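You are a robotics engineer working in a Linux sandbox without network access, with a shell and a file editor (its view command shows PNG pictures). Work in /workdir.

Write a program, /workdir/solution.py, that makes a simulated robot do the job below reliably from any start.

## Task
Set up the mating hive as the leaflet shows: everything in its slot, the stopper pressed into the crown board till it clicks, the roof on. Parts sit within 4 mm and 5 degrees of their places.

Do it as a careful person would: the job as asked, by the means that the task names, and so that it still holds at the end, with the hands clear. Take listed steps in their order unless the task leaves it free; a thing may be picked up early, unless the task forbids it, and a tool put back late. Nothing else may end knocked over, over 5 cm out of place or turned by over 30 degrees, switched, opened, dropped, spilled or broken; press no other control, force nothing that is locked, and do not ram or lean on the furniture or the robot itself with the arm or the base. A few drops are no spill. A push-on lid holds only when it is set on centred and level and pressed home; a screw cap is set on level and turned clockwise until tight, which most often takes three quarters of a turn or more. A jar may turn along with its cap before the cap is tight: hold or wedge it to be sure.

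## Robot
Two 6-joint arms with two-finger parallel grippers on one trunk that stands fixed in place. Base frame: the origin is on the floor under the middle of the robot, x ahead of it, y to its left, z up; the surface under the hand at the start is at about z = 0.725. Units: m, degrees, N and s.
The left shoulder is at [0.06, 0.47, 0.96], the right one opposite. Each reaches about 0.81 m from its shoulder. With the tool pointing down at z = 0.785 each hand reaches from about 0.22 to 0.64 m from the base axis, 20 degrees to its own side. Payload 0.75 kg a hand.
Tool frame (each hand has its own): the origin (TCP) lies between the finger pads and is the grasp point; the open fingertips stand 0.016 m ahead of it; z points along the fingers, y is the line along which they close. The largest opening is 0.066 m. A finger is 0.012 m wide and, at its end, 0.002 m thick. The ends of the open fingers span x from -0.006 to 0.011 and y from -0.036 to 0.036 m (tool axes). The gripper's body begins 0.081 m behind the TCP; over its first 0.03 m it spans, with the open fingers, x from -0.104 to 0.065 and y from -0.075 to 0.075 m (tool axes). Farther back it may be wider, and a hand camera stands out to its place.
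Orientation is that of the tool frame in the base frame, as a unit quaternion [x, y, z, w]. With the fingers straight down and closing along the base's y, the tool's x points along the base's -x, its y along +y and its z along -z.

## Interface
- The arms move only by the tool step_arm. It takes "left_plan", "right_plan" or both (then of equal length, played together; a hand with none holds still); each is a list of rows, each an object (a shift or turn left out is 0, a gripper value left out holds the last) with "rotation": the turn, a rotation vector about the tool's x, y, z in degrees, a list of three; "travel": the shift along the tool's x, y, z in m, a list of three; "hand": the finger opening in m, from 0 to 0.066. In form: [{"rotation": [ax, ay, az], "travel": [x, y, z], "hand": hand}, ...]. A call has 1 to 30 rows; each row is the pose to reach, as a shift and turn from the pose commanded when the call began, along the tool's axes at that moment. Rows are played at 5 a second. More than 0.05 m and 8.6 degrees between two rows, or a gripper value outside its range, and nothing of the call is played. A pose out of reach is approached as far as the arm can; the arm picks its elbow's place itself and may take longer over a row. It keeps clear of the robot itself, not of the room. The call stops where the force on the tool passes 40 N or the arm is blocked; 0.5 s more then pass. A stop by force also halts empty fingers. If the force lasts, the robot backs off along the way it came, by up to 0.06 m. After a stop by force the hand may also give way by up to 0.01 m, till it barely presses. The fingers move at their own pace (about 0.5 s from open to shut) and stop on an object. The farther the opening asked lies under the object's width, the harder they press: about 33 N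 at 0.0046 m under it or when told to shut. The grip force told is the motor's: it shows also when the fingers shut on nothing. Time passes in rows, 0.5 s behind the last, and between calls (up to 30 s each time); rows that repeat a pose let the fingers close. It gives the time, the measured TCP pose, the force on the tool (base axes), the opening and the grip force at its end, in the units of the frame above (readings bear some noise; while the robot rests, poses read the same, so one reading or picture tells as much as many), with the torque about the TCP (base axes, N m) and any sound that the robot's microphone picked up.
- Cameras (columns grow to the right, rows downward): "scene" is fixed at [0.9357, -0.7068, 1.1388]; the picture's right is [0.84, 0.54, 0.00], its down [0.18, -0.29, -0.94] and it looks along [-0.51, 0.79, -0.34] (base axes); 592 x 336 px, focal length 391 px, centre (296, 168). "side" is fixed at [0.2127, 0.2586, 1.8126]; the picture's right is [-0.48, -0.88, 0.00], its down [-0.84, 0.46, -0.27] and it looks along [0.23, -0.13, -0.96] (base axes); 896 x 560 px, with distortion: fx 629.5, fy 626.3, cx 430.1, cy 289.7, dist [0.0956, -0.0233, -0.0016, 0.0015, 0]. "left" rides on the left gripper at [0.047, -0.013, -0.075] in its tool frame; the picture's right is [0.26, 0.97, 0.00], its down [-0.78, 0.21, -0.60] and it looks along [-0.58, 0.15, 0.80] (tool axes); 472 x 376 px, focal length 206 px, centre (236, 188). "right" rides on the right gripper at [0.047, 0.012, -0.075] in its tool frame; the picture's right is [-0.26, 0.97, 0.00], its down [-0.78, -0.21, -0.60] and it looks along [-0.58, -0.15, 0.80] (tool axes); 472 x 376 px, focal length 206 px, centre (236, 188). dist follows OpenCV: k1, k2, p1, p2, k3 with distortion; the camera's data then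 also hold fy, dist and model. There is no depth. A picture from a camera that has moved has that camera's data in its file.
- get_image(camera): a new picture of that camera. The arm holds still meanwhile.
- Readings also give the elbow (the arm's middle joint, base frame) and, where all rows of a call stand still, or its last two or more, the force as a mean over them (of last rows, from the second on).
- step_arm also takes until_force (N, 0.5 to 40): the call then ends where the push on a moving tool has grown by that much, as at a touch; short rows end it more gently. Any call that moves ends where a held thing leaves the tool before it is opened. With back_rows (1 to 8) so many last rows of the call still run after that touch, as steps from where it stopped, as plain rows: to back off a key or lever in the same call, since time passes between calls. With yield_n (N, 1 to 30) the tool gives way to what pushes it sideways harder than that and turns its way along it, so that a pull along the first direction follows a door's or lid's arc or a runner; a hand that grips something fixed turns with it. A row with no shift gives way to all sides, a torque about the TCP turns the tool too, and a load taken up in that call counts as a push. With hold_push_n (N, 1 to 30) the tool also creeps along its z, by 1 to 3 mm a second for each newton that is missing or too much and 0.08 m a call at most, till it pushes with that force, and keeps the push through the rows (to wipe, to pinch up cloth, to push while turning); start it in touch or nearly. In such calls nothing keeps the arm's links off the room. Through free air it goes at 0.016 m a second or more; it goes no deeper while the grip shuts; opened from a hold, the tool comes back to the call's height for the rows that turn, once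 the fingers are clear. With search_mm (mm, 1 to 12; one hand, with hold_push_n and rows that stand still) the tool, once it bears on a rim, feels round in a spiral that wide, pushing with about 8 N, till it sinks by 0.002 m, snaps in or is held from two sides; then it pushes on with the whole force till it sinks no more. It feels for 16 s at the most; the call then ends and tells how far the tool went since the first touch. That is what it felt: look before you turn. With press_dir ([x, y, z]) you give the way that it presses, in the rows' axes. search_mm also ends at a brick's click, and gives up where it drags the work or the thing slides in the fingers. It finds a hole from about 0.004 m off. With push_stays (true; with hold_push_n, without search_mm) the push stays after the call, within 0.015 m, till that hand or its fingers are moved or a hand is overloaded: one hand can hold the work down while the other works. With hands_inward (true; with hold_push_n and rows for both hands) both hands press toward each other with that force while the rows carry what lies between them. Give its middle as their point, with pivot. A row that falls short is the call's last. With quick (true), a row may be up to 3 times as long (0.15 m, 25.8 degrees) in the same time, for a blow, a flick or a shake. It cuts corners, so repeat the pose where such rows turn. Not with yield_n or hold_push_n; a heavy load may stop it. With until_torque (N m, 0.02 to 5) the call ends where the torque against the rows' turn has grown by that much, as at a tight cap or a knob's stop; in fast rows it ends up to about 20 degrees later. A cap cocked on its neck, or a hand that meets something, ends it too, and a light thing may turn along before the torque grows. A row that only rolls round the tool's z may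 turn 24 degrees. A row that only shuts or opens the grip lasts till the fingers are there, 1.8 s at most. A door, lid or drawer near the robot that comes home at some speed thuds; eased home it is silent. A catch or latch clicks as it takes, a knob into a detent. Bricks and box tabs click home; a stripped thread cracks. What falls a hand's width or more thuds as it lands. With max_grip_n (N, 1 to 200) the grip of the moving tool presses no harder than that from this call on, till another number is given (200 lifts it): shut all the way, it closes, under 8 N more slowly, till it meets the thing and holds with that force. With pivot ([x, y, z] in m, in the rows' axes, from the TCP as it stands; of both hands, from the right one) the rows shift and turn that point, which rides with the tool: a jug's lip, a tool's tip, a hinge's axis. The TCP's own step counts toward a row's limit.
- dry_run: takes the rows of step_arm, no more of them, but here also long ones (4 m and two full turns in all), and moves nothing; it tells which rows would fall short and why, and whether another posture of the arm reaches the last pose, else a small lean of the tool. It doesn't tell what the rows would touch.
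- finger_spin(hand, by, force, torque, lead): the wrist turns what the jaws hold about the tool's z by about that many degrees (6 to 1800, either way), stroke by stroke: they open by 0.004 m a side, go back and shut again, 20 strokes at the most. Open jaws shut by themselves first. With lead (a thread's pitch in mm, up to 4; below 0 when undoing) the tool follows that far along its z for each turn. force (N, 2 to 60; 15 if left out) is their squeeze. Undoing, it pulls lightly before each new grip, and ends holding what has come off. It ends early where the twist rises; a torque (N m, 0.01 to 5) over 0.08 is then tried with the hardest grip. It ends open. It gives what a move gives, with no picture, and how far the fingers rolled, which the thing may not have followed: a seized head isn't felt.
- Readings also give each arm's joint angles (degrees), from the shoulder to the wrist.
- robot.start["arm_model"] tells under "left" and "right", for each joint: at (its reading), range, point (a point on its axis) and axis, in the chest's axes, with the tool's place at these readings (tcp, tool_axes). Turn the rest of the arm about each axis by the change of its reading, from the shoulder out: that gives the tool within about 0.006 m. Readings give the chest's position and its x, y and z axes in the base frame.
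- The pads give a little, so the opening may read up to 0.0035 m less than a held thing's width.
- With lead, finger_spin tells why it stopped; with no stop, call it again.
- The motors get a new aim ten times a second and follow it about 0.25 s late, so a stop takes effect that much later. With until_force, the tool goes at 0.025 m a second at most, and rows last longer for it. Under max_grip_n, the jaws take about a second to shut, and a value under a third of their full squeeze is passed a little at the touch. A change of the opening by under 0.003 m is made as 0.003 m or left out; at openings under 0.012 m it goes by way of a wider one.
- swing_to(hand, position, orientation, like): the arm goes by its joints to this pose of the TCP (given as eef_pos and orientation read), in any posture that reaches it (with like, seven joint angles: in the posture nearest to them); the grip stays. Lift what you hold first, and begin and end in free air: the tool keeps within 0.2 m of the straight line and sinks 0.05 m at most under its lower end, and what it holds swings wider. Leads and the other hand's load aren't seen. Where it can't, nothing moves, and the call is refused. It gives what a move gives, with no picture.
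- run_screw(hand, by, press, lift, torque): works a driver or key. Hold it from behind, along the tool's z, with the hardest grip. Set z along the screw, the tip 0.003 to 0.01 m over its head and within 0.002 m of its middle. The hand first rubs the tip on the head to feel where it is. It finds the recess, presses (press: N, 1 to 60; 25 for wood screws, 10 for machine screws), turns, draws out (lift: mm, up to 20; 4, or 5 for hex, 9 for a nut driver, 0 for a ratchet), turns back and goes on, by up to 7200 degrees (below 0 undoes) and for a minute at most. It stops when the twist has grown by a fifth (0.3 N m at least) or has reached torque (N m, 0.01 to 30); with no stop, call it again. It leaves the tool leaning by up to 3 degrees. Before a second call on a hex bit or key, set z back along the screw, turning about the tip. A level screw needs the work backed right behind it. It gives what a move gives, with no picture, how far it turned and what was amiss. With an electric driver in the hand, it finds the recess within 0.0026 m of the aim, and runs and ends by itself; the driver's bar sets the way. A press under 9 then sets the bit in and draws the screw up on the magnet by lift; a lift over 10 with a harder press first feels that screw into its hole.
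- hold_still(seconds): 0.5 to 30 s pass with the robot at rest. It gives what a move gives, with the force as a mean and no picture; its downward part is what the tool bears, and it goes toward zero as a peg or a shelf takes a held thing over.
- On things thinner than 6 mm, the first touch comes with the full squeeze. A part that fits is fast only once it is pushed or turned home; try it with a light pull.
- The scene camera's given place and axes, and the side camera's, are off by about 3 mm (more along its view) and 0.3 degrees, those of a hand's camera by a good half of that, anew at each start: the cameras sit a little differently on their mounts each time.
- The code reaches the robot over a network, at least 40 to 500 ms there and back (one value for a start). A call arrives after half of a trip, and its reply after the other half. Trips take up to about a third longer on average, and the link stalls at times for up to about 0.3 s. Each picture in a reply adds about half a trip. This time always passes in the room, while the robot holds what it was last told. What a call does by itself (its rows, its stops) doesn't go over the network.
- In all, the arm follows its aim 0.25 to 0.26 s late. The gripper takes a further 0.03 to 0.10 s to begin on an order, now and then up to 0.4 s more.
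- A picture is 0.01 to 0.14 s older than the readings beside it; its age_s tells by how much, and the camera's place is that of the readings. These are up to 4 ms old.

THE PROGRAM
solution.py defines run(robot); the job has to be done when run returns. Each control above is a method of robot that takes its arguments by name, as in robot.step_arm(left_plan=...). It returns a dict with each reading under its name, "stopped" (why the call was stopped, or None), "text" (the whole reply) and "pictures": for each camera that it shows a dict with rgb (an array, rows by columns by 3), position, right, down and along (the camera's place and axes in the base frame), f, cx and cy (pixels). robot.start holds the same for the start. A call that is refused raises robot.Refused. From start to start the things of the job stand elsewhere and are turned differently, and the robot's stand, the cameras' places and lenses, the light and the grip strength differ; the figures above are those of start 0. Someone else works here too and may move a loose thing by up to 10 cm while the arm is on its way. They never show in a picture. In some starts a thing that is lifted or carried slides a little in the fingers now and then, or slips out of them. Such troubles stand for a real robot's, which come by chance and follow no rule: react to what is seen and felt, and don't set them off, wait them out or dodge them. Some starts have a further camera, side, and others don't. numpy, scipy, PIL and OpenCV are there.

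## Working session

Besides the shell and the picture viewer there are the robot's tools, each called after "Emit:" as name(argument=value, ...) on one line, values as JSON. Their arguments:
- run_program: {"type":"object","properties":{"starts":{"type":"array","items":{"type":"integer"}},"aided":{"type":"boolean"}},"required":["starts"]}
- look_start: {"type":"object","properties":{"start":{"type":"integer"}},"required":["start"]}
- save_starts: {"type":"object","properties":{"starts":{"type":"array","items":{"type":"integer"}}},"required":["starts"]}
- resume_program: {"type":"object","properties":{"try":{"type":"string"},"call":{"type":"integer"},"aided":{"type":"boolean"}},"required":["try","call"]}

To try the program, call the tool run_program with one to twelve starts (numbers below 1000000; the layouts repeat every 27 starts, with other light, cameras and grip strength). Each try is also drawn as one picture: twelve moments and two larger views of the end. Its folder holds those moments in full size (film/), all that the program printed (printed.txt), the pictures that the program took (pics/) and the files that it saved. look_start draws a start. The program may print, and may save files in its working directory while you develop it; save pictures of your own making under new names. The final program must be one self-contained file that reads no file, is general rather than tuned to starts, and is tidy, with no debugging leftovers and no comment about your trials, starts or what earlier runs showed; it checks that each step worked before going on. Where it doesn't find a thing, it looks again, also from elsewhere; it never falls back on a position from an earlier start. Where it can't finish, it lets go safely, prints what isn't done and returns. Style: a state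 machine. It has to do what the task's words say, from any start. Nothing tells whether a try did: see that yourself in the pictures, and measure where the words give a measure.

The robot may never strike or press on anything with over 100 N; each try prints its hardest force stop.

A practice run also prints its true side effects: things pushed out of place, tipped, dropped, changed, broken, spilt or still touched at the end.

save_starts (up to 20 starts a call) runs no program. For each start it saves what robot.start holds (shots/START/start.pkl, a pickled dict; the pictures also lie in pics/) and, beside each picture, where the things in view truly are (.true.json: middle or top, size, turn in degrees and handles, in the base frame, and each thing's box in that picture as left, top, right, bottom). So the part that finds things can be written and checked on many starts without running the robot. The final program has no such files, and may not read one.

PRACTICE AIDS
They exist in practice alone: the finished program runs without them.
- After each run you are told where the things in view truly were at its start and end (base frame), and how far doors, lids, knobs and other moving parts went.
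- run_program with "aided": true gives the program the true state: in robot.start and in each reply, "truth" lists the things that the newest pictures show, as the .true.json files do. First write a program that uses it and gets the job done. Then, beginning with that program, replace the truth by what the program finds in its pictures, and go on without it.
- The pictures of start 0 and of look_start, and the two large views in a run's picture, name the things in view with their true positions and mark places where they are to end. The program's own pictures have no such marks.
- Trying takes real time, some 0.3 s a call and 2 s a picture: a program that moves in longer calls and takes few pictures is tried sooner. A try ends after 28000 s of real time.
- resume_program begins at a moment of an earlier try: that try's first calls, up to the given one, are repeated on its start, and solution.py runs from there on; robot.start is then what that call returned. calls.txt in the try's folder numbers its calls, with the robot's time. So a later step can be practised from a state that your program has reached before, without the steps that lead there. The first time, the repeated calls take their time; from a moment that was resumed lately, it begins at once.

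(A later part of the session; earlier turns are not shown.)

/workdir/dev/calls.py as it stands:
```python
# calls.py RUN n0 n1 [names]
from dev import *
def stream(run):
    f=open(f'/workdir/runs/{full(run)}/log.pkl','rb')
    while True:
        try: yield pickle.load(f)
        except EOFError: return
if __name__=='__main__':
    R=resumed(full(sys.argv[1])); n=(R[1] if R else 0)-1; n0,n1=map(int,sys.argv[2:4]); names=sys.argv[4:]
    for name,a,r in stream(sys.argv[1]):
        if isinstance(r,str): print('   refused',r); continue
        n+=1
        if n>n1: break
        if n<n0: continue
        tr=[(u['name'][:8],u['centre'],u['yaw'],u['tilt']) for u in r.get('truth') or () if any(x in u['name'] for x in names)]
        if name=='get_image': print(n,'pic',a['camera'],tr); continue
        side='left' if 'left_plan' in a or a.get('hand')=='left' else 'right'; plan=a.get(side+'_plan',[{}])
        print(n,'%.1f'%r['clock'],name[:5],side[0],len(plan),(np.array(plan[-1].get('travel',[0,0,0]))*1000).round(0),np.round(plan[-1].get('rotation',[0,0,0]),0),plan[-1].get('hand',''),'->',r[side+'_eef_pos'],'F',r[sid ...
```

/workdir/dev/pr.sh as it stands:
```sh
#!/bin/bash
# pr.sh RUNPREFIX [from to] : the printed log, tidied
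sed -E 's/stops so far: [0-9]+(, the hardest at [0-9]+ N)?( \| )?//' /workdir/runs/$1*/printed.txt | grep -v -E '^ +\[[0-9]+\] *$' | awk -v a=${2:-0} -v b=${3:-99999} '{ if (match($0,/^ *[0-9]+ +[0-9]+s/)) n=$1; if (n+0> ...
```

Emit:
run_program(starts=[6,2,5,4], aided=true)

```text
start 6: the program ran to its end; ended at 1153 s after 661 calls; force stops 0; side effects: none; picture: runs/025_start6/film.png
truly, at the start (base frame, m): mating hive middle [0.354, 0.055, 0.784], turned 28.0 degrees; fondant feeder middle [0.248, -0.155, 0.773], turned -87.0 degrees; comb frame middle [0.477, -0.127, 0.781], turned -93.0 degrees; comb frame middle [0.475, -0.171, 0.781], turned -93.0 degrees; comb frame middle [0.473, -0.215, 0.781], turned -93.0 degrees; comb frame middle [0.471, -0.259, 0.781], turned -93.0 degrees; queen excluder middle [0.469, -0.299, 0.786], turned -93.0 degrees; entrance slide middle [0.268, -0.355, 0.73], turned 151.0 degrees; crown board middle [0.524, 0.316, 0.736], turned -90.0 degrees; hive roof middle [0.308, 0.359, 0.758], turned -80.0 degrees; stopper middle [0.524, -0.397, 0.736], turned 123.0 degrees; slide holder middle [0.31, -0.25, 0.741], turned 0.0 degrees; frame holder middle [0.473, -0.21, 0.738], turned -93.0 degrees
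truly, at the end (base frame, m): mating hive middle [0.323, 0.016, 0.784], turned 122.0 degrees; fondant feeder middle [0.272, 0.078, 0.785], turned 122.0 degrees; comb frame middle [0.322, -0.002, 0.793], turned 122.0 degrees; comb frame middle [0.303, 0.026, 0.793], turned 122.0 degrees; comb frame middle [0.34, -0.033, 0.793], turned 121.0 degrees; comb frame middle [0.359, -0.062, 0.793], turned -58.0 degrees; queen excluder middle [0.289, 0.049, 0.786], turned -58.0 degrees; entrance slide middle [0.401, 0.017, 0.765], turned 122.0 degrees; crown board middle [0.314, 0.011, 0.848], turned 122.0 degrees; hive roof middle [0.314, 0.01, 0.862], turned 122.0 degrees; stopper middle [0.314, 0.011, 0.848], turned -90.0 degrees; slide holder middle [0.31, -0.25, 0.741], turned 0.0 degrees; frame holder middle [0.473, -0.21, 0.738], turned -93.0 degrees
  1004s    width 24.4
 582  1008s match r stoppe 0.56/34  0.1s stoppe[12. -1.  1.] y+35 t2/0
 587  1023s match rl stoppe 0.22/43 hive 0.70/405 board 0.57/328 | off [ 1.4  3.5 33.5] [ 0.9 -0.4  0.4]  0.6s stoppe[ 9. -0. -2.] y+36 t1/3 hive[ 8. -1.  0.] y-0 t0/0
 590  1029s    lower True [-0.1  0.  -1.9] miss 0.7 F [ 0.  -1.7  0.7]
 592  1029s match rl stoppe 0.50/35 hive 0.70/306 board 0.58/238 | off [-0.2  2.6  9.3] [-0.6 -0.2 -0. ]  0.4s stoppe[ 8. -1. -1.] y+36 t1/2 hive[8. 0. 0.] y+0 t0/0
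 597  1034s match rl stoppe 0.22/34 hive 0.71/300 board 0.54/260 | off [ 0.6  1.2 10.7] [-0.1 -0.2 -0. ]  0.5s stoppe[ 8. -1. -0.] y+36 t0/2 hive[8. 1. 0.] y+0 t0/0
 600  1039s    lower True [0.2 0.1 0. ] miss 0.3 F [ 0.2 -1.4  2.1]
 602  1039s match rl stoppe 0.42/19 hive 0.73/258 board 0.54/227 | off [0.3 0.1 3. ] [-1.   0.1 -0. ]  0.4s stoppe[ 7. -2.  1.] y+37 t1/2 hive[8. 0. 0.] y-0 t0/0
 609  1048s match rl stoppe 0.49/34 hive 0.70/421 board 0.56/333 | off [ 1.3 -0.2  2.7] [-0.8  0.1 -0. ]  0.6s stoppe[7. 1. 1.] y+32 t1/0 hive[8. 0. 0.] y+0 t0/0
   [615] heard: snap
Taking the hive roof
 617  1065s take left hive roof tilt 0 q [ -23.   11.  137.    0.   32. -123.] w 20.0
 621  1078s match l roof 0.66/218  0.1s roof[ 8. -1. -0.] y-0 t0/0
 624  1083s match l roof 0.70/176  0.1s roof[ 8.  0. -0.] y-0 t0/0
 627  1088s    lower True [ 0.7  0.4 -0.5] miss 0.9 F [ 0.4 -1.3  1.5]
 628  1090s    width 19.6
 631  1093s match l roof 0.62/120  0.1s roof[ 7.  0. -0.] y-0 t0/0
 638  1114s match lr roof 0.65/337 hive 0.51/127 | off [ 3.8  1.6 42.7] [-0.4 -0.3  0.4]  0.3s roof[ 7. -1. -2.] y+0 t0/0 hive[10.  0.  0.] y-0 t0/0
 642  1121s    lower True [ 0.1  0.  -0.5] miss 0.5 F [-2.9  4.5 -3.8]
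 644  1121s match lr roof 0.71/347 hive 0.81/61 | off [-0.2 -2.  18. ] [-0.1 -0.  -0. ]  0.3s roof[ 8. -0. -1.] y+1 t0/0 hive[10. -0.  0.] y-0 t0/0
 648  1125s match lr roof 0.71/334 hive 0.82/61 | off [-0.7 -0.1 19.3] [-0.1  0.3 -0. ]  0.3s roof[ 9. -0. -2.] y-0 t0/0 hive[10. -1.  0.] y-0 t0/0
 650  1129s    lower True [-0.1  0.3 -0.4] miss 0.5 F [ 0.  -1.2  0.4]
 652  1129s match lr roof 0.73/307 hive 0.80/55 | off [ 0.1 -0.1 -0.5] [ 0.2  0.1 -0. ]  0.3s roof[ 9. -0. -2.] y-0 t0/0 hive[ 9. -1.  0.] y-0 t0/0
 658  1137s match lr roof 0.72/418 hive 0.80/55 | off [-0.  -0.6 -1.8] [-0.2  0.2 -0. ]  0.4s roof[ 9. -0. -2.] y-0 t0/0 hive[ 9. -1.  0.] y-0 t0/0
The hive is set up
 661  1153s END placed ['slide', 'exclud', 'feeder', 'fr1', 'fr2', 'fr3', 'fr4', 'board', 'stoppe', 'roof'] real 781s

start 2: the program ran to its end; ended at 619 s after 271 calls; force stops 0; side effects: mh frame0 is still touched; picture: runs/025_start2/film.png
truly, at the start (base frame, m): mating hive middle [0.464, 0.133, 0.784], turned -85.0 degrees; fondant feeder middle [0.312, 0.093, 0.773], turned 165.0 degrees; comb frame middle [0.472, -0.036, 0.781], turned -91.0 degrees; comb frame middle [0.472, -0.08, 0.781], turned -91.0 degrees; comb frame middle [0.471, -0.124, 0.781], turned -91.0 degrees; comb frame middle [0.47, -0.168, 0.781], turned -91.0 degrees; queen excluder middle [0.469, -0.208, 0.786], turned -91.0 degrees; entrance slide middle [0.295, -0.013, 0.73], turned -178.0 degrees; crown board middle [0.491, 0.477, 0.736], turned 93.0 degrees; hive roof middle [0.287, 0.417, 0.758], turned -80.0 degrees; stopper middle [0.313, -0.24, 0.736], turned -75.0 degrees; slide holder middle [0.31, -0.15, 0.741], turned 0.0 degrees; frame holder middle [0.471, -0.12,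 0.738], turned -91.0 degrees
truly, at the end (base frame, m): mating hive middle [0.464, 0.132, 0.784], turned -85.0 degrees; fondant feeder middle [0.482, 0.054, 0.785], turned 95.0 degrees; comb frame middle [0.472, -0.038, 0.837], turned -91.0 degrees; comb frame middle [0.472, -0.081, 0.781], turned -91.0 degrees; comb frame middle [0.471, -0.125, 0.781], turned -91.0 degrees; comb frame middle [0.47, -0.168, 0.781], turned -91.0 degrees; queen excluder middle [0.478, 0.088, 0.786], turned 95.0 degrees; entrance slide middle [0.393, 0.167, 0.765], turned -85.0 degrees; crown board middle [0.491, 0.477, 0.736], turned 93.0 degrees; hive roof middle [0.287, 0.417, 0.758], turned -80.0 degrees; stopper middle [0.313, -0.24, 0.736], turned -75.0 degrees; frame holder middle [0.471, -0.12, 0.738], turned -91.0 degrees; slide holder middle [0.31, -0.15, 0.741], turned 0.0 degrees; leaflet middle [0.714, 0.135, 0.858], turned -93.0 degrees
atch lr feeder 0.47/202 hive 0.50/284 | off [ 0.   0.2 91.2] [ 0.1 -0.   0.2]  0.4s feeder[ 2. -2.  1.] y+0 t0/0 hive[ 1. -2.  0.] y+0 t0/0
 229   544s    lower True [-0.5 -0.  -0.3] miss 0.7 F [-3.6  2.8 -2.7]
 231   544s match lr feeder 0.48/192 hive 0.51/296 | off [-0.3 -0.7 83.3] [-0.  -0.2  0.2]  0.3s feeder[ 1. -2. -0.] y+0 t0/0 hive[ 1. -2.  0.] y+0 t0/0
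 238   560s    lower True [-0.3 -0.1  0.6] miss 0.5 F [-0.1  0.2 -1.4]
 240   560s match lr feeder 0.69/108 hive 0.51/359 | off [-0.1  0.5  1.1] [ 0.2  0.2 -0.3]  0.3s feeder[ 1. -1.  1.] y+0 t0/0 hive[ 0. -1.  0.] y+0 t0/0
 247   572s match lr feeder 0.74/241 hive 0.59/645 | off [-0.4 -0.2  0.3] [-0.2 -0.  -0.4]  0.5s feeder[ 1. -1.  1.] y-0 t0/0 hive[ 1. -1.  0.] y+0 t0/0
Taking the comb frame 1
 247   572s take left comb frame 1 tilt 30 q [-60.  58.  45.  29.  63. 111.] w 18.0
 250   585s match l hive 0.62/273 holder 0.44/100 feeder 0.79/114 holder 0.69/84 slide 0.49/44 exclud 0.79/47 fr1 0.81/246 fr2 0.65/115 fr3 0.69/185 fr4 0.72/180  0.8s hive[-0.  0.  0.] y+0 t0/0 holder[1. 1. 0.] y+0 t0/0
 253   591s match l fr1 0.50/97 holder 0.43/96  0.2s fr1[ 1. -2.  1.] y+0 t2/0 holder[ 1. -0.  0.] y+0 t0/0
 257   600s    lower True [0.1 0.1 1.3] miss 0.5 F [ 0.7 -1.2  0.8]
 258   601s    width 17.1
 261   606s match l fr1 0.50/99  0.1s fr1[ 2.  0. -1.] y+1 t2/0
Trouble: no free way for the left arm
 262   606s match l fr1 0.50/102  0.1s fr1[ 2.  0. -2.] y+1 t2/0
Trouble: no free way for the left arm
 263   606s match l fr1 0.50/100  0.1s fr1[ 2.  0. -4.] y+1 t3/0
Trouble: no free way for the left arm
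 264   606s match l fr1 0.50/101  0.1s fr1[ 2.  1. -4.] y+1 t3/0
Trouble: no free way for the left arm
 266   612s match l fr1 0.51/103  0.1s fr1[ 2.  0. -3.] y+1 t3/0
Trouble: no free way for the left arm
 267   612s match l fr1 0.49/103  0.1s fr1[ 2.  0. -3.] y+1 t3/0
Trouble: no free way for the left arm
 268   612s match l fr1 0.49/103  0.1s fr1[ 2.  0. -4.] y+1 t3/0
Trouble: no free way for the left arm
 269   612s match l fr1 0.50/102  0.1s fr1[ 2.  1. -5.] y+1 t3/0
Trouble: no free way for the left arm
 270   612s match l fr1 0.50/102  0.1s fr1[ 2.  1. -5.] y+1 t4/0
Trouble: no free way for the left arm
 271   612s match l fr1 0.50/102  0.1s fr1[ 1.  1. -6.] y+1 t4/0
Trouble: no free way for the left arm
Not done: comb frame 1, comb frame 2, comb frame 3, comb frame 4, crown board, stopper, hive roof
Trouble: no free way for the left arm
 271   612s END placed ['slide', 'exclud', 'feeder'] real 451s

start 5: the program ran to its end; ended at 323 s after 129 calls; force stops 0; side effects: none; picture: runs/025_start5/film.png
truly, at the start (base frame, m): mating hive middle [0.501, 0.044, 0.784], turned -90.0 degrees; fondant feeder middle [0.431, -0.129, 0.773], turned -94.0 degrees; comb frame middle [0.579, -0.156, 0.781], turned -94.0 degrees; comb frame middle [0.575, -0.2, 0.781], turned -94.0 degrees; comb frame middle [0.572, -0.244, 0.781], turned -94.0 degrees; comb frame middle [0.569, -0.288, 0.781], turned -94.0 degrees; queen excluder middle [0.566, -0.328, 0.786], turned -94.0 degrees; entrance slide middle [0.617, -0.029, 0.73], turned -148.0 degrees; crown board middle [0.617, 0.42, 0.736], turned -80.0 degrees; hive roof middle [0.398, 0.332, 0.758], turned -95.0 degrees; stopper middle [0.455, -0.366, 0.736], turned -75.0 degrees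; slide holder middle [0.41, -0.25, 0.741], turned 0.0 degrees; frame holder middle [0.573, -0.239, 0.738], turned -94.0 degrees
truly, at the end (base frame, m): mating hive middle [0.418, 0.004, 0.784], turned -177.0 degrees; fondant feeder middle [0.431, -0.129, 0.773], turned -94.0 degrees; comb frame middle [0.579, -0.156, 0.781], turned -94.0 degrees; comb frame middle [0.575, -0.2, 0.781], turned -94.0 degrees; comb frame middle [0.572, -0.244, 0.781], turned -94.0 degrees; comb frame middle [0.569, -0.288, 0.781], turned -94.0 degrees; queen excluder middle [0.566, -0.328, 0.786], turned -94.0 degrees; entrance slide middle [0.617, -0.029, 0.73], turned -148.0 degrees; crown board middle [0.617, 0.42, 0.736], turned -80.0 degrees; hive roof middle [0.398, 0.332, 0.758], turned -95.0 degrees; stopper middle [0.455, -0.366, 0.736], turned -75.0 degrees; slide holder middle [0.41, -0.25, 0.741], turned 0.0 degrees
hive[3. 1. 0.] y+0 t0/0 roof[-4. -4. -0.] y+2 t0/0
 111   279s spot entrance slide 2 True 0.61/78 [ 0.62 -0.03  0.73] 2.4s slide[ 5.  2. -2.] y+0 t64/64
Trouble: no way to take the entrance slide
 113   284s match r hive 0.67/230 leafle 0.88/123 holder 0.46/42 feeder 0.77/87 holder 0.57/20 exclud 0.32/6 fr1 0.64/52 fr2 0.72/67 fr3 0.67/49 fr4 0.76/16  0.4s hive[3. 0. 0.] y+0 t0/0 roof[-4. -4. -0.] y+2 t0/0
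 115   287s match l hive 0.77/311 leafle 0.48/108 holder 0.68/37 exclud 0.29/13 fr1 0.78/197 fr2 0.79/139 fr3 0.85/116 fr4 0.77/103  0.4s hive[2. 1. 0.] y+0 t0/0 roof[-4. -4. -0.] y+2 t0/0
 115   287s spot entrance slide 2 True 0.61/78 [ 0.62 -0.03  0.73] 2.4s slide[ 5.  2. -2.] y+0 t64/64
Trouble: no way to take the entrance slide
 117   292s match l hive 0.77/312 leafle 0.48/106 holder 0.71/37 exclud 0.30/12 fr1 0.78/197 fr2 0.78/138 fr3 0.83/114 fr4 0.78/101  0.4s hive[3. 1. 0.] y+0 t0/0 roof[-4. -4. -0.] y+2 t0/0
 119   295s match r hive 0.64/278 leafle 0.96/80 holder 0.48/90 feeder 0.76/87 exclud 0.40/18 fr1 0.69/109 fr2 0.65/142 fr3 0.77/172 fr4 0.68/176  0.6s hive[ 2. -0.  0.] y+0 t0/0 roof[-4. -4. -0.] y+2 t0/0
 119   295s spot entrance slide 2 True 0.57/79 [ 0.62 -0.03  0.73] 2.3s slide[ 4.  2. -2.] y+0 t64/64
Trouble: no way to take the entrance slide
 121   300s match r hive 0.67/279 leafle 0.95/80 holder 0.47/97 feeder 0.81/87 exclud 0.35/19 fr1 0.70/108 fr2 0.65/140 fr3 0.79/173 fr4 0.68/176  0.5s hive[ 2. -0.  0.] y+0 t0/0 roof[-4. -4. -0.] y+2 t0/0
 123   303s match l hive 0.76/310 leafle 0.49/108 holder 0.70/37 exclud 0.29/15 fr1 0.75/192 fr2 0.78/135 fr3 0.85/112 fr4 0.74/99  0.5s hive[2. 0. 0.] y+0 t0/0 roof[-4. -4. -0.] y+2 t0/0
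 123   303s spot entrance slide 2 True 0.58/81 [ 0.62 -0.03  0.73] 2.4s slide[ 4.  2. -2.] y+0 t64/64
Trouble: no way to take the entrance slide
 125   308s match l hive 0.75/310 leafle 0.49/109 holder 0.70/36 exclud 0.29/14 fr1 0.77/194 fr2 0.76/135 fr3 0.82/112 fr4 0.76/99  0.5s hive[3. 1. 0.] y+0 t0/0 roof[-4. -4. -0.] y+2 t0/0
 127   310s match r hive 0.68/278 leafle 0.95/80 holder 0.51/70 feeder 0.82/85 exclud 0.37/18 fr1 0.71/103 fr2 0.70/97 fr3 0.77/174 fr4 0.66/176  0.6s hive[ 2. -0.  0.] y+0 t0/0 roof[-4. -4. -0.] y+2 t0/0
 127   310s spot entrance slide 2 True 0.59/79 [ 0.62 -0.03  0.73] 2.4s slide[ 4.  2. -2.] y+0 t64/64
Not done: entrance slide, queen excluder, fondant feeder, comb frame 1, comb frame 2, comb frame 3, comb frame 4, crown board, stopper, hive roof
 129   323s END placed [] real 268s

start 4: the program ran to its end; ended at 467 s after 148 calls; force stops 0; side effects: none; picture: runs/025_start4/film.png
truly, at the start (base frame, m): mating hive middle [0.39, 0.046, 0.784], turned -74.0 degrees; fondant feeder middle [0.261, -0.139, 0.773], turned -81.0 degrees; comb frame middle [0.468, -0.153, 0.781], turned -102.0 degrees; comb frame middle [0.459, -0.196, 0.781], turned -102.0 degrees; comb frame middle [0.449, -0.239, 0.781], turned -102.0 degrees; comb frame middle [0.44, -0.282, 0.781], turned -102.0 degrees; queen excluder middle [0.431, -0.321, 0.786], turned -102.0 degrees; entrance slide middle [0.236, -0.269, 0.734], turned 172.0 degrees; crown board middle [0.551, 0.346, 0.736], turned -61.0 degrees; hive roof middle [0.32, 0.356, 0.758], turned 84.0 degrees; stopper middle [0.428, -0.425, 0.736], turned 171.0 degrees; frame holder middle [0.45, -0.234, 0.738], turned -102.0 degrees; slide holder middle [0.268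, -0.293, 0.741], turned -22.0 degrees; leaflet middle [0.681, -0.043, 0.858], turned -87.0 degrees
truly, at the end (base frame, m): mating hive middle [0.337, -0.007, 0.784], turned -44.0 degrees; fondant feeder middle [0.261, -0.139, 0.773], turned -81.0 degrees; comb frame middle [0.468, -0.153, 0.781], turned -102.0 degrees; comb frame middle [0.459, -0.196, 0.781], turned -102.0 degrees; comb frame middle [0.449, -0.239, 0.781], turned -102.0 degrees; comb frame middle [0.44, -0.282, 0.781], turned -102.0 degrees; queen excluder middle [0.431, -0.321, 0.786], turned -102.0 degrees; entrance slide middle [0.236, -0.269, 0.734], turned 172.0 degrees; crown board middle [0.551, 0.346, 0.736], turned -61.0 degrees; hive roof middle [0.32, 0.356, 0.758], turned 84.0 degrees; stopper middle [0.428, -0.425, 0.736], turned 171.0 degrees; slide holder middle [0.268, -0.293, 0.741], turned -22.0 degrees; frame holder middle [0.45, -0.234, 0.738], turned -102.0 degrees
30 [0.47 0.42 0.72] 2.6s slide[236. 687. -18.] y-51 t89/81
Trouble: no way to take the entrance slide
 125   384s match l roof 0.47/110 board 0.71/304  0.2s hive[2. 2. 0.] y+1 t0/0 roof[-6.  6. -0.] y+2 t0/0
 127   388s match l roof 0.58/237 board 0.70/180  0.3s hive[2. 2. 0.] y+1 t0/0 roof[-5.  5. -0.] y+2 t0/0
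 127   388s spot entrance slide 2 True 0.64/17 [0.47 0.41 0.71] 2.9s slide[237. 684. -19.] y+39 t90/81
Trouble: no way to take the entrance slide
 129   396s match l roof 0.58/211 board 0.72/219  0.2s hive[2. 2. 0.] y+1 t0/0 roof[-6.  6. -0.] y+2 t0/0
 131   400s match l hive 0.78/37 roof 0.62/282 board 0.67/184  0.3s hive[3. 4. 0.] y+2 t0/0 roof[-7.  7. -0.] y+2 t0/0
 131   400s spot entrance slide 2 False  [0.47 0.41 0.72] 2.4s 
 133   408s match l roof 0.67/169 board 0.64/195  0.2s hive[2. 4. 0.] y+2 t0/0 roof[-7.  7. -0.] y+2 t0/0
 133   408s spot entrance slide 3 True 0.61/42 [0.47 0.41 0.72] 3.5s slide[236. 682. -15.] y+39 t89/81
Trouble: no way to take the entrance slide
 135   417s match l roof 0.58/257 board 0.70/158  0.2s hive[3. 4. 0.] y+2 t0/0 roof[-7.  7. -0.] y+2 t0/0
 137   421s match l roof 0.79/163 board 0.67/238  0.2s hive[3. 4. 0.] y+2 t0/0 roof[-7.  7. -0.] y+2 t0/0
 137   421s spot entrance slide 2 True 0.55/26 [0.47 0.42 0.72] 2.9s slide[236. 687. -16.] y-51 t91/81
Trouble: no way to take the entrance slide
 139   430s match l roof 0.63/242 board 0.67/156  0.2s hive[3. 4. 0.] y+2 t0/0 roof[-7.  7. -0.] y+2 t0/0
 141   434s match l roof 0.61/200 board 0.61/153  0.3s hive[3. 4. 0.] y+2 t0/0 roof[-7.  7. -0.] y+2 t0/0
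 141   434s spot entrance slide 2 False  [0.47 0.42 0.72] 2.5s 
 143   443s match l hive 0.58/32 roof 0.53/217 leafle 0.66/69 holder 0.61/16 board 0.66/188 exclud 0.28/37 fr1 0.63/28 fr2 0.39/4 fr3 0.04/3 fr4 0.50/7  0.7s hive[2. 4. 0.] y+1 t0/0 roof[-8.  7. -0.] y+2 t0/0
 143   443s spot entrance slide 3 True 0.64/35 [0.53 0.45 0.72] 4.2s slide[294. 719. -16.] y+39 t90/81
Trouble: no way to take the entrance slide
 145   452s match l hive 0.75/19 roof 0.60/113 board 0.67/304  0.3s hive[2. 6. 0.] y+2 t0/0 roof[-6.  7. -0.] y+2 t0/0
 147   457s match l roof 0.51/141 board 0.63/159  0.2s hive[5. 4. 0.] y+2 t0/0 roof[-5.  5. -0.] y+2 t0/0
 147   457s spot entrance slide 2 True 0.67/43 [0.53 0.45 0.72] 3.0s slide[295. 718. -16.] y+39 t90/81
Not done: entrance slide, queen excluder, fondant feeder, comb frame 1, comb frame 2, comb frame 3, comb frame 4, crown board, stopper, hive roof
 148   466s END placed [] real 346s
```

```bash
cd /workdir/dev; ./pr.sh 025_start4 0 66 230 | grep -v "^ *[0-9]* *[0-9]*s match . .*hive\[" | head -60; echo; ./pr.sh 025_start5 17 70 230 | head -60
```

```text
   3     4s spot crown board 1 True 0.66/156 [0.55 0.34 0.74] 0.2s board[-5. -5.  0.] y-0 t0/0
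   5    10s match l board 0.68/103  0.1s board[-7. -3.  0.] y+0 t0/0
   5    10s spot hive roof 1 True 0.58/193 [0.31 0.35 0.76] 0.1s roof[-7. -1. -0.] y+0 t0/0
   7    15s match l roof 0.48/101 board 0.71/156  0.1s roof[-7. -1. -0.] y-0 t0/0 board[-8. -2.  0.] y-0 t0/0
   9    22s match l roof 0.68/175 board 0.69/121  0.1s roof[-10.  -2.  -0.] y+0 t0/0 board[-10.  -3.   0.] y-0 t0/0
   9    22s spot mating hive 1 True 0.66/367 [0.38 0.04 0.78] 0.5s hive[-12.  -4.   0.] y-0 t0/0
  13    31s spot frame holder 1 True 0.49/146 [ 0.46 -0.24  0.74] 1.9s holder[10. -4.  0.] y+4 t0/0
  20    54s spot leaflet 8 True 0.64/338 [ 0.66 -0.03  0.86] 1.0s 
  20    54s spot fondant feeder 8 True 0.63/87 [ 0.26 -0.14  0.77] 1.0s feeder[2. 3. 0.] y+1 t0/0
  20    54s spot slide holder 8 True 0.57/175 [ 0.27 -0.29  0.74] 1.3s holder[5. 4. 0.] y+1 t0/0
  20    54s spot entrance slide 8 True 0.42/16 [0.47 0.41 0.72] 4.6s slide[237. 678. -18.] y+39 t90/81
  20    54s spot stopper 8 True 0.73/80 [ 0.43 -0.42  0.74] 0.7s stoppe[7. 7. 0.] y-72 t0/0
  20    54s ALL hive[1. 4. 0.] y+1 t0/0 roof[-4.  3. -0.] y+1 t0/0 holder[5. 5. 0.] y+1 t0/0 board[-5.  8.  0.] y+1 t0/0 feeder[2. 2. 0.] y+1 t0/0 holder[5. 3. 0.] y+1 t0/0 slide[237. 678. -18.] y+39 t90/81 stoppe[7. 7. 0.] y-72 t
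Sliding the hive within reach
  20    54s take left mating hive tilt 0 q [-57.  43.  71.   0.  65.  16.] w 14.0
  29    88s    lower True [ 0.6 -0.3  1.1] miss 0.8 F [-0.1  0.2  1.9]
  30    90s    width 13.8
Trouble: no way to take the entrance slide
  46   127s spot entrance slide 2 True 0.49/16 [0.53 0.45 0.72] 2.2s slide[297. 716. -16.] y+38 t90/81
Trouble: no way to take the entrance slide
  50   140s spot entrance slide 2 True 0.50/27 [0.53 0.45 0.72] 2.7s slide[295. 716. -17.] y+38 t87/81

  17    37s match r hive 0.53/137 roof 0.73/57 holder 0.53/73 board 0.63/35 feeder 0.74/68 exclud 0.65/55 fr1 0.75/85 fr2 0.78/88 fr3 0.66/93 fr4 0.52/97  0.7s hive[2. 1. 0.] y+1 t0/0 roof[-0.  0. -0.] y+0 t0/0
  19    44s match r hive 0.70/101 holder 0.56/80 feeder 0.75/66 exclud 0.43/17 fr3 0.68/63 fr4 0.80/71  0.4s hive[2. 3. 0.] y+1 t0/0 roof[-0.  1. -0.] y+0 t0/0
  20    48s spot leaflet 8 False  [0.   0.   0.15] 1.1s 
  20    48s spot slide holder 8 True 0.77/253 [ 0.41 -0.25  0.74] 1.3s holder[3. 1. 0.] y+0 t0/0
  20    48s spot entrance slide 8 True 0.40/63 [ 0.62 -0.03  0.73] 4.3s slide[3. 3. 1.] y+2 t63/64
  20    48s spot stopper 8 True 0.72/73 [ 0.46 -0.36  0.74] 0.7s stoppe[4. 1. 0.] y+80 t0/0
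  22    59s match l hive 0.68/271 roof 0.75/249 holder 0.63/16 board 0.71/88 feeder 0.64/55 holder 0.58/6 exclud 0.42/15 fr1 0.69/60 fr2 0.76/55 fr3 0.77/56 fr4 0.71/58  1.8s hive[3. 1. 0.] y+1 t0/0 roof[ 2.  1. -0.] y+0 t0/0
  24    65s match l hive 0.58/317 holder 0.43/14 board 0.75/34 feeder 0.69/17 slide 0.31/27 stoppe 0.35/6 fr1 0.50/15 fr2 0.57/4  0.5s hive[2. 1. 0.] y+1 t0/0 roof[ 1.  1. -0.] y+0 t0/0
  26    70s match l roof 0.26/43 board 0.73/171  0.2s hive[2. 1. 0.] y+1 t0/0 roof[ 1.  1. -0.] y+0 t0/0
  28    74s match l roof 0.61/91 board 0.54/79  0.2s hive[2. 1. 0.] y+1 t0/0 roof[ 0.  0. -0.] y+0 t0/0
  31    82s match r hive 0.67/312 roof 0.60/27 holder 0.67/125 board 0.70/70 feeder 0.73/77 holder 0.70/138 stoppe 0.69/49 exclud 0.47/31 fr2 0.21/4 fr3 0.69/22 fr4 0.67/74  0.8s hive[2. 1. 0.] y+1 t0/0 roof[ 0.  1. -0.] y+0 t0/0
  33    87s match r hive 0.59/275 roof 0.00/2 holder 0.58/72 slide 0.39/61 exclud 0.58/6 fr1 0.68/96 fr2 0.78/41 fr3 0.84/43 fr4 0.73/28  0.6s hive[2. 1. 0.] y+1 t0/0 roof[ 0.  1. -0.] y+0 t0/0
  35    92s match r holder 0.58/113 exclud 0.70/75 fr3 0.78/14 fr4 0.81/122  0.3s hive[2. 2. 0.] y+1 t0/0 roof[ 0.  1. -0.] y+0 t0/0
  37    96s match r stoppe 0.62/19  0.1s hive[2. 2. 0.] y+1 t0/0 roof[ 0.  1. -0.] y+0 t0/0
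  38   100s spot leaflet 8 True 0.54/327 [0.78 0.06 0.86] 0.9s 
  38   100s ALL hive[3. 2. 0.] y+1 t0/0 roof[ 1.  1. -0.] y+0 t0/0 board[0. 2. 0.] y+1 t0/0 feeder[3. 2. 0.] y-0 t0/0 holder[4. 1. 0.] y+0 t0/0 slide[4. 2. 1.] y+2 t63/64 stoppe[5. 1. 0.] y+81 t0/0 exclud[ 5.  2. -0.] y+0 t2/2 fr1
Sliding the hive within reach
  38   100s take left mating hive tilt 0 q [ -47.   57.   44.    0.   78. -138.] w 14.0
  40   113s match l hive 0.64/423  0.2s hive[3. 1. 0.] y+1 t0/0 feeder[3. 2. 0.] y-0 t0/0
  43   117s match l hive 0.54/309  0.1s hive[3. 1. 0.] y+1 t0/0
  45   121s    lower True [ 0.5 -0.4  1.4] miss 0.8 F [ 0.5 -1.1  2.1]
  46   122s    width 13.7
  48   126s match l hive 0.46/190  0.2s hive[ 2.  2. -0.] y+1 t0/0
  50   129s match l hive 0.52/197  0.2s hive[ 3.  2. -0.] y+0 t0/0
  52   133s match l hive 0.49/200  0.2s hive[ 4.  1. -1.] y+0 t0/0
  60   147s match l hive 0.68/621  0.2s hive[3. 0. 0.] y+0 t0/0
Trouble: no way to take the entrance slide
  63   155s match l hive 0.74/263 leafle 0.72/159 holder 0.78/36 feeder 0.76/23 holder 0.07/1 fr1 0.77/69 fr2 0.79/28 fr3 0.68/16 fr4 0.60/5  0.4s hive[1. 1. 0.] y+0 t0/0 roof[ 1.  1. -0.] y+0 t0/0
  66   165s match r hive 0.75/253 roof 0.50/5 leafle 0.59/224 holder 0.35/34 board 0.60/9 fr1 0.61/65 fr2 0.72/40  0.4s hive[1. 1. 0.] y+0 t0/0 roof[ 1. -2. -0.] y-0 t0/0
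  66   165s spot entrance slide 2 True 0.57/103 [ 0.62 -0.03  0.73] 2.4s slide[ 2.  2. -0.] y+0 t64/64
Trouble: no way to take the entrance slide
  68   173s match r hive 0.76/316 roof 0.30/16 leafle 0.61/176 holder 0.48/89 fr1 0.65/103 fr2 0.74/109 fr3 0.73/60  0.5s hive[2. 1. 0.] y-0 t0/0 roof[-4. -4. -0.] y+2 t0/0
```

```bash
cd /workdir/dev; ./pr.sh 025_start6 | grep -E "Trouble|Taking|Passing|Sliding|Pushing|Laying|LOST|False|\[[0-9]+\] " | cut -c1-220; ./pr.sh 025_start2 | grep -E "Trouble|Taking|Passing|Sliding|Pushing|Laying|LOST|False|\[[0-9]+\] |take" | cut -c1-220 | head -30; python3 calls.py 025_start2 256 266
```

```text
  15    36s match r holder 0.57/88 exclud 0.58/24 fr1 0.75/70 fr2 0.59/71 fr3 0.45/78 fr4 0.51/81 LOST ['mating hive', 'hive roof'] 1.0s hive[79. 38.  0.] y+1 t0/0 roof[11.  3. -0.] y+0 t0/0
Sliding the hive within reach
  25    81s match l hive 0.03/415 LOST ['mating hive'] 0.2s hive[17. 69.  0.] y-1 t0/0
Trouble: not where it was: mating hive
  32    93s match l roof 0.65/69 holder 0.50/113 fr1 0.64/169 fr2 0.54/56 fr3 0.49/46 fr4 0.53/46 LOST ['fondant feeder', 'queen excluder'] 0.9s roof[ 9.  0. -0.] y-0 t0/0
  39   112s match l hive 0.59/143 roof 0.45/133 leafle 0.84/69 holder 0.59/31 board 0.77/169 feeder 0.47/25 holder 0.56/18 slide 0.51/14 stoppe 0.52/6 fr1 0.49/63 fr2 0.60/32 fr3 0.58/28 LOST ['comb f
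  48   136s match r hive 0.52/161 roof 0.60/40 leafle 0.87/58 board 0.71/71 slide 0.35/9 stoppe 0.76/19 fr1 0.79/85 fr2 0.70/87 fr3 0.46/106 LOST ['frame holder'] 1.2s hive[10.  1.  0.] y+0 t0/0 roof[
Sliding the hive within reach
Taking the entrance slide
Passing it to the other hand
Taking the queen excluder
Taking the fondant feeder
Taking the comb frame 1
Taking the comb frame 2
   [382] stopped in row 4 (right hand): the held thing left the tool; the commanded pose is now the measured one
Trouble: the right arm was stopped: stopped in row 4 (right hand): the held thing left the tool; the commanded pose is now the measured one
Trouble: no way to take the comb frame 2
Taking the comb frame 2
Taking the comb frame 3
Taking the comb frame 4
Taking the crown board
Taking the stopper
   [615] heard: snap
Taking the hive roof
Trouble: no way to take the entrance slide
Pushing the entrance slide to where it is easier to take
Taking the entrance slide
  44   157s take right entrance slide tilt 26 q [ 55.  40.  96.  34.  25. -57.] w 50.0
Passing it to the other hand
  56   192s take left entrance slide tilt 64 q [ -42.   23.   76.  -65.   66. -116.] w 16.0
Taking the queen excluder
 109   294s take right queen excluder tilt 45 q [ 52.  24. 121. -82.  36. -57.] w 4.0
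Passing it to the other hand
 126   343s take left queen excluder tilt 28 q [ -53.   13.   66.   -3.   74. -132.] w 4.0
Taking the fondant feeder
 187   464s take left fondant feeder tilt 20 q [-62.  25. 107.  25.  36. -66.] w 8.0
Taking the comb frame 1
 247   572s take left comb frame 1 tilt 30 q [-60.  58.  45.  29.  63. 111.] w 18.0
Trouble: no free way for the left arm
Trouble: no free way for the left arm
Trouble: no free way for the left arm
Trouble: no free way for the left arm
Trouble: no free way for the left arm
Trouble: no free way for the left arm
Trouble: no free way for the left arm
Trouble: no free way for the left arm
Trouble: no free way for the left arm
Trouble: no free way for the left arm
Trouble: no free way for the left arm
256 597.9 step_ l 7 [-2. -1. 21.] [-0. -0.  0.]  -> [0.4459, -0.0401, 0.8332] F [-0.9, 1.8, 1.4] w 0.0316 0.1 [] 
257 599.6 step_ l 4 [-5.  1. -1.] [ 0. -1.  0.]  -> [0.4447, -0.0398, 0.8316] F [0.7, -1.2, 0.8] w 0.0316 0.1 [] 
258 601.3 step_ l 3 [0 0 0] [0 0 0] 0.0 -> [0.4444, -0.0398, 0.8312] F [-0.6, 0.7, 3.3] w 0.0171 32.8 [] 
259 603.6 step_ l 7 [ 24.   4. -37.] [-2.  1. -1.]  -> [0.4442, -0.0391, 0.8536] F [2.6, -4.0, -2.6] w 0.0171 33.5 [] 
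260 605.5 step_ l 5 [ 10.   0. -16.] [ 0. -0.  0.]  -> [0.4445, -0.0386, 0.8734] F [1.0, 0.5, -2.7] w 0.0171 33.1 [] 
261 pic left []
262 pic left []
263 pic left []
264 pic left []
265 612.3 step_ l 5 [  6.  -0. -10.] [ 0.  0. -0.]  -> [0.4436, -0.0394, 0.8838] F [0.6, -0.2, -2.2] w 0.0171 33.3 [] 
266 pic left []
```

```bash
cd /workdir/dev; ./pr.sh 025_start6 0 62 260; python3 calls.py 025_start6 0 60 "mating" | grep pic | awk '{print $1,$6,$7,$8,$9}' | tr '\n' ';'
```

```text
   3     4s spot crown board 1 True 0.74/195 [0.53 0.31 0.74] 0.2s board[ 6. -2.  0.] y-2 t0/0
   5    10s match l board 0.76/145  0.1s board[3. 2. 0.] y+0 t0/0
   5    10s spot hive roof 1 True 0.51/158 [0.31 0.36 0.76] 0.2s roof[ 4. -2. -0.] y-0 t0/0
   7    15s match l roof 0.46/123 board 0.77/167  0.1s roof[ 7. -1. -0.] y-0 t0/0 board[7. 1. 0.] y+0 t0/0
   9    21s match l roof 0.61/167 board 0.73/110  0.2s roof[ 8. -1. -0.] y-0 t0/0 board[8. 0. 0.] y+0 t0/0
   9    21s spot mating hive 1 True 0.64/299 [0.43 0.09 0.78] 0.5s hive[73. 32.  0.] y+0 t0/0
  13    30s match r hive 0.36/188  0.2s hive[72. 31.  0.] y+0 t0/0 roof[ 9. -2. -0.] y-0 t0/0
  13    30s spot frame holder 1 True 0.52/140 [ 0.48 -0.21  0.74] 1.8s holder[ 6. -5.  0.] y+2 t0/0
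  15    36s match r holder 0.57/88 exclud 0.58/24 fr1 0.75/70 fr2 0.59/71 fr3 0.45/78 fr4 0.51/81 LOST ['mating hive', 'hive roof'] 1.0s hive[79. 38.  0.] y+1 t0/0 roof[11.  3. -0.] y+0 t0/0
  17    41s match r holder 0.48/90 board 0.62/72 exclud 0.62/43 fr1 0.78/86 fr2 0.75/89 fr3 0.54/91 fr4 0.52/94  0.5s holder[ 8. -4.  0.] y+1 t0/0 board[-1. -4.  0.] y+1 t0/0
  19    48s match r holder 0.55/144 exclud 0.57/38 fr1 0.63/24 fr2 0.14/4 fr3 0.50/22 fr4 0.83/86  0.3s holder[ 9. -2.  0.] y+1 t0/0 board[ 1. -2.  0.] y+1 t0/0
  20    52s spot mating hive 8 True 0.48/688 [0.36 0.08 0.78] 2.6s hive[ 7. 23.  0.] y+1 t0/0
  20    52s spot hive roof 8 True 0.54/449 [0.32 0.36 0.76] 1.2s roof[11.  4. -0.] y+0 t0/0
  20    52s spot leaflet 8 True 0.55/388 [0.71 0.05 0.86] 1.1s 
  20    52s spot fondant feeder 8 True 0.55/98 [ 0.26 -0.16  0.77] 1.1s feeder[13. -2.  0.] y+0 t0/0
  20    52s spot slide holder 8 True 0.70/162 [ 0.32 -0.25  0.74] 1.4s holder[12. -0.  0.] y+0 t0/0
  20    52s spot entrance slide 8 True 0.65/100 [ 0.28 -0.36  0.73] 4.5s slide[14. -1.  2.] y+0 t65/64
  20    52s spot stopper 8 True 0.60/80 [ 0.54 -0.4   0.74] 0.8s stoppe[12. -0.  0.] y+28 t0/0
  20    52s ALL hive[ 1. 19.  0.] y+0 t0/0 roof[10. -1. -0.] y-0 t0/0 holder[11. -0.  0.] y+1 t0/0 board[ 7. -3.  0.] y+1 t0/0 feeder[12. -1.  0.] y+0 t0/0 holder[12. -1.  0.] y+0 t0/0 slide[13. -1.  2.] y+0 t65/64 stoppe[12. -0.  0.] y+28 t0/0 exclud[11.  2. 
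Sliding the hive within reach
  20    52s take left mating hive tilt 0 q [-53.  30.  96.   0.  54.  99.] w 14.0
  22    77s match l hive 0.52/523  0.2s hive[ 0. 20.  0.] y+0 t0/0
  25    81s match l hive 0.03/415 LOST ['mating hive'] 0.2s hive[17. 69.  0.] y-1 t0/0
Trouble: not where it was: mating hive
  30    89s match l roof 0.57/64 holder 0.65/156 feeder 0.51/23 holder 0.69/107 slide 0.27/10 fr1 0.55/48 fr2 0.61/10  0.3s roof[ 9.  0. -0.] y-0 t0/0
  32    93s match l roof 0.65/69 holder 0.50/113 fr1 0.64/169 fr2 0.54/56 fr3 0.49/46 fr4 0.53/46 LOST ['fondant feeder', 'queen excluder'] 0.9s roof[ 9.  0. -0.] y-0 t0/0
  32    93s spot mating hive 2 True 0.63/983 [0.35 0.01 0.78] 1.6s hive[11.  2.  0.] y-0 t0/0
  32    93s spot fondant feeder 2 True 0.52/35 [ 0.26 -0.16  0.77] 0.4s feeder[11. -1.  0.] y+2 t0/0
  35   104s match l hive 0.67/300 roof 0.48/71 leafle 0.57/164 holder 0.62/60 board 0.72/171 fr1 0.66/54 fr2 0.53/4  0.5s hive[8. 2. 0.] y+0 t0/0 roof[ 5. -0. -0.] y-0 t0/0
  37   108s match l hive 0.56/116 roof 0.52/162 leafle 0.58/77 holder 0.49/18 board 0.75/154 feeder 0.51/10 holder 0.55/8 slide 0.20/4 fr1 0.47/46 fr2 0.57/23 fr3 0.53/24 fr4 0.27/21  0.8s hive[10.  2.  0.] y+0 t0/0 roof[ 8.  2. -0.] y-0 t0/0
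  39   112s match l hive 0.59/143 roof 0.45/133 leafle 0.84/69 holder 0.59/31 board 0.77/169 feeder 0.47/25 holder 0.56/18 slide 0.51/14 stoppe 0.52/6 fr1 0.49/63 fr2 0.60/32 fr3 0.58/28 LOST ['comb frame 4'] 1.6s hive[11.  2.  0.] y+0 t0/0 roof[ 9.  1. -0.] y
  41   120s match l hive 0.69/244 roof 0.62/166 leafle 0.58/68 board 0.69/119  0.3s hive[11.  1.  0.] y+0 t0/0 roof[ 9.  1. -0.] y-0 t0/0
  44   127s match r hive 0.70/243 leafle 0.52/170 holder 0.31/164 board 0.47/11 holder 0.25/3 stoppe 0.59/29 fr1 0.73/57 fr2 0.79/54 fr3 0.84/65  0.6s hive[ 7. -1.  0.] y-1 t0/0 roof[ 9. -0. -0.] y-0 t0/0
  46   131s match r hive 0.51/107 roof 0.73/45 leafle 0.57/76 holder 0.35/157 board 0.65/38 feeder 0.58/15 holder 0.65/71 slide 0.69/42 stoppe 0.53/27 fr1 0.71/69 fr2 0.55/71 fr3 0.37/98  0.8s hive[10.  1.  0.] y+0 t0/0 roof[ 7. -4. -0.] y-0 t0/0
  48   136s match r hive 0.52/161 roof 0.60/40 leafle 0.87/58 board 0.71/71 slide 0.35/9 stoppe 0.76/19 fr1 0.79/85 fr2 0.70/87 fr3 0.46/106 LOST ['frame holder'] 1.2s hive[10.  1.  0.] y+0 t0/0 roof[ 7. -3. -0.] y-0 t0/0
  48   136s spot frame holder 1 True 0.49/92 [ 0.48 -0.21  0.74] 2.2s holder[11.  0.  0.] y+0 t0/0
  50   145s match r hive 0.64/155 holder 0.57/141 feeder 0.66/50 holder 0.78/69 slide 0.65/40 stoppe 0.61/24 exclud 0.54/36 fr1 0.60/21 fr2 0.22/4 fr4 0.82/83  1.2s hive[10.  2.  0.] y+0 t0/0 roof[ 7. -3. -0.] y-0 t0/0
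Sliding the hive within reach
  51   150s take left mating hive tilt 0 q [-58.  35.  88.   0.  58.  93.] w 14.0
  53   163s match l hive 0.59/532 feeder 0.37/13 fr1 0.60/63  0.2s hive[11.  1.  0.] y+0 t0/0 feeder[13.  0.  0.] y+0 t0/0
  56   167s match l hive 0.51/413  0.1s hive[11.  1.  0.] y+0 t0/0
  58   172s    lower True [ 0.2 -0.3  0.7] miss 0.4 F [0.9 0.2 0.9]
  59   173s    width 13.9
  61   177s match l hive 0.38/247  0.2s hive[11.  0.  0.] y+1 t0/0
3 [0.354, 0.055, 0.784], 28.0,;5 [0.354, 0.055, 0.784], 28.0,;7 [0.354, 0.055, 0.784], 28.0,;9 [0.354, 0.055, 0.784], 28.0,;13 [0.354, 0.055, 0.784], 28.0,;15 [0.354, 0.055, 0.784], 28.0,;17 [0.354, 0.055, 0.784], 28.0,;19 [0.354, 0.055, 0.784], 28.0,;22 [0.354, 0.055, 0.784], 28.0,;25 [0.337, 0.006, 0.784], 29.0,;30 [0.337, 0.006, 0.784], 29.0,;32 [0.337, 0.006, 0.784], 29.0,;35 [0.337, 0.006, 0.784], 29.0,;37 [0.337, 0.006, 0.784], 29.0,;39 [0.337, 0.006, 0.784], 29.0,;41 [0.337, 0.006, 0.784], 29.0,;44 [0.337, 0.006, 0.784], 29.0,;46 [0.337, 0.006, 0.784], 29.0,;48 [0.337, 0.006, 0.784], 29.0,;50 [0.337, 0.006, 0.784], 29.0,;53 [0.337, 0.006, 0.784], 29.0,;56 [0.337, 0.006, 0.784], 29.0,;
```

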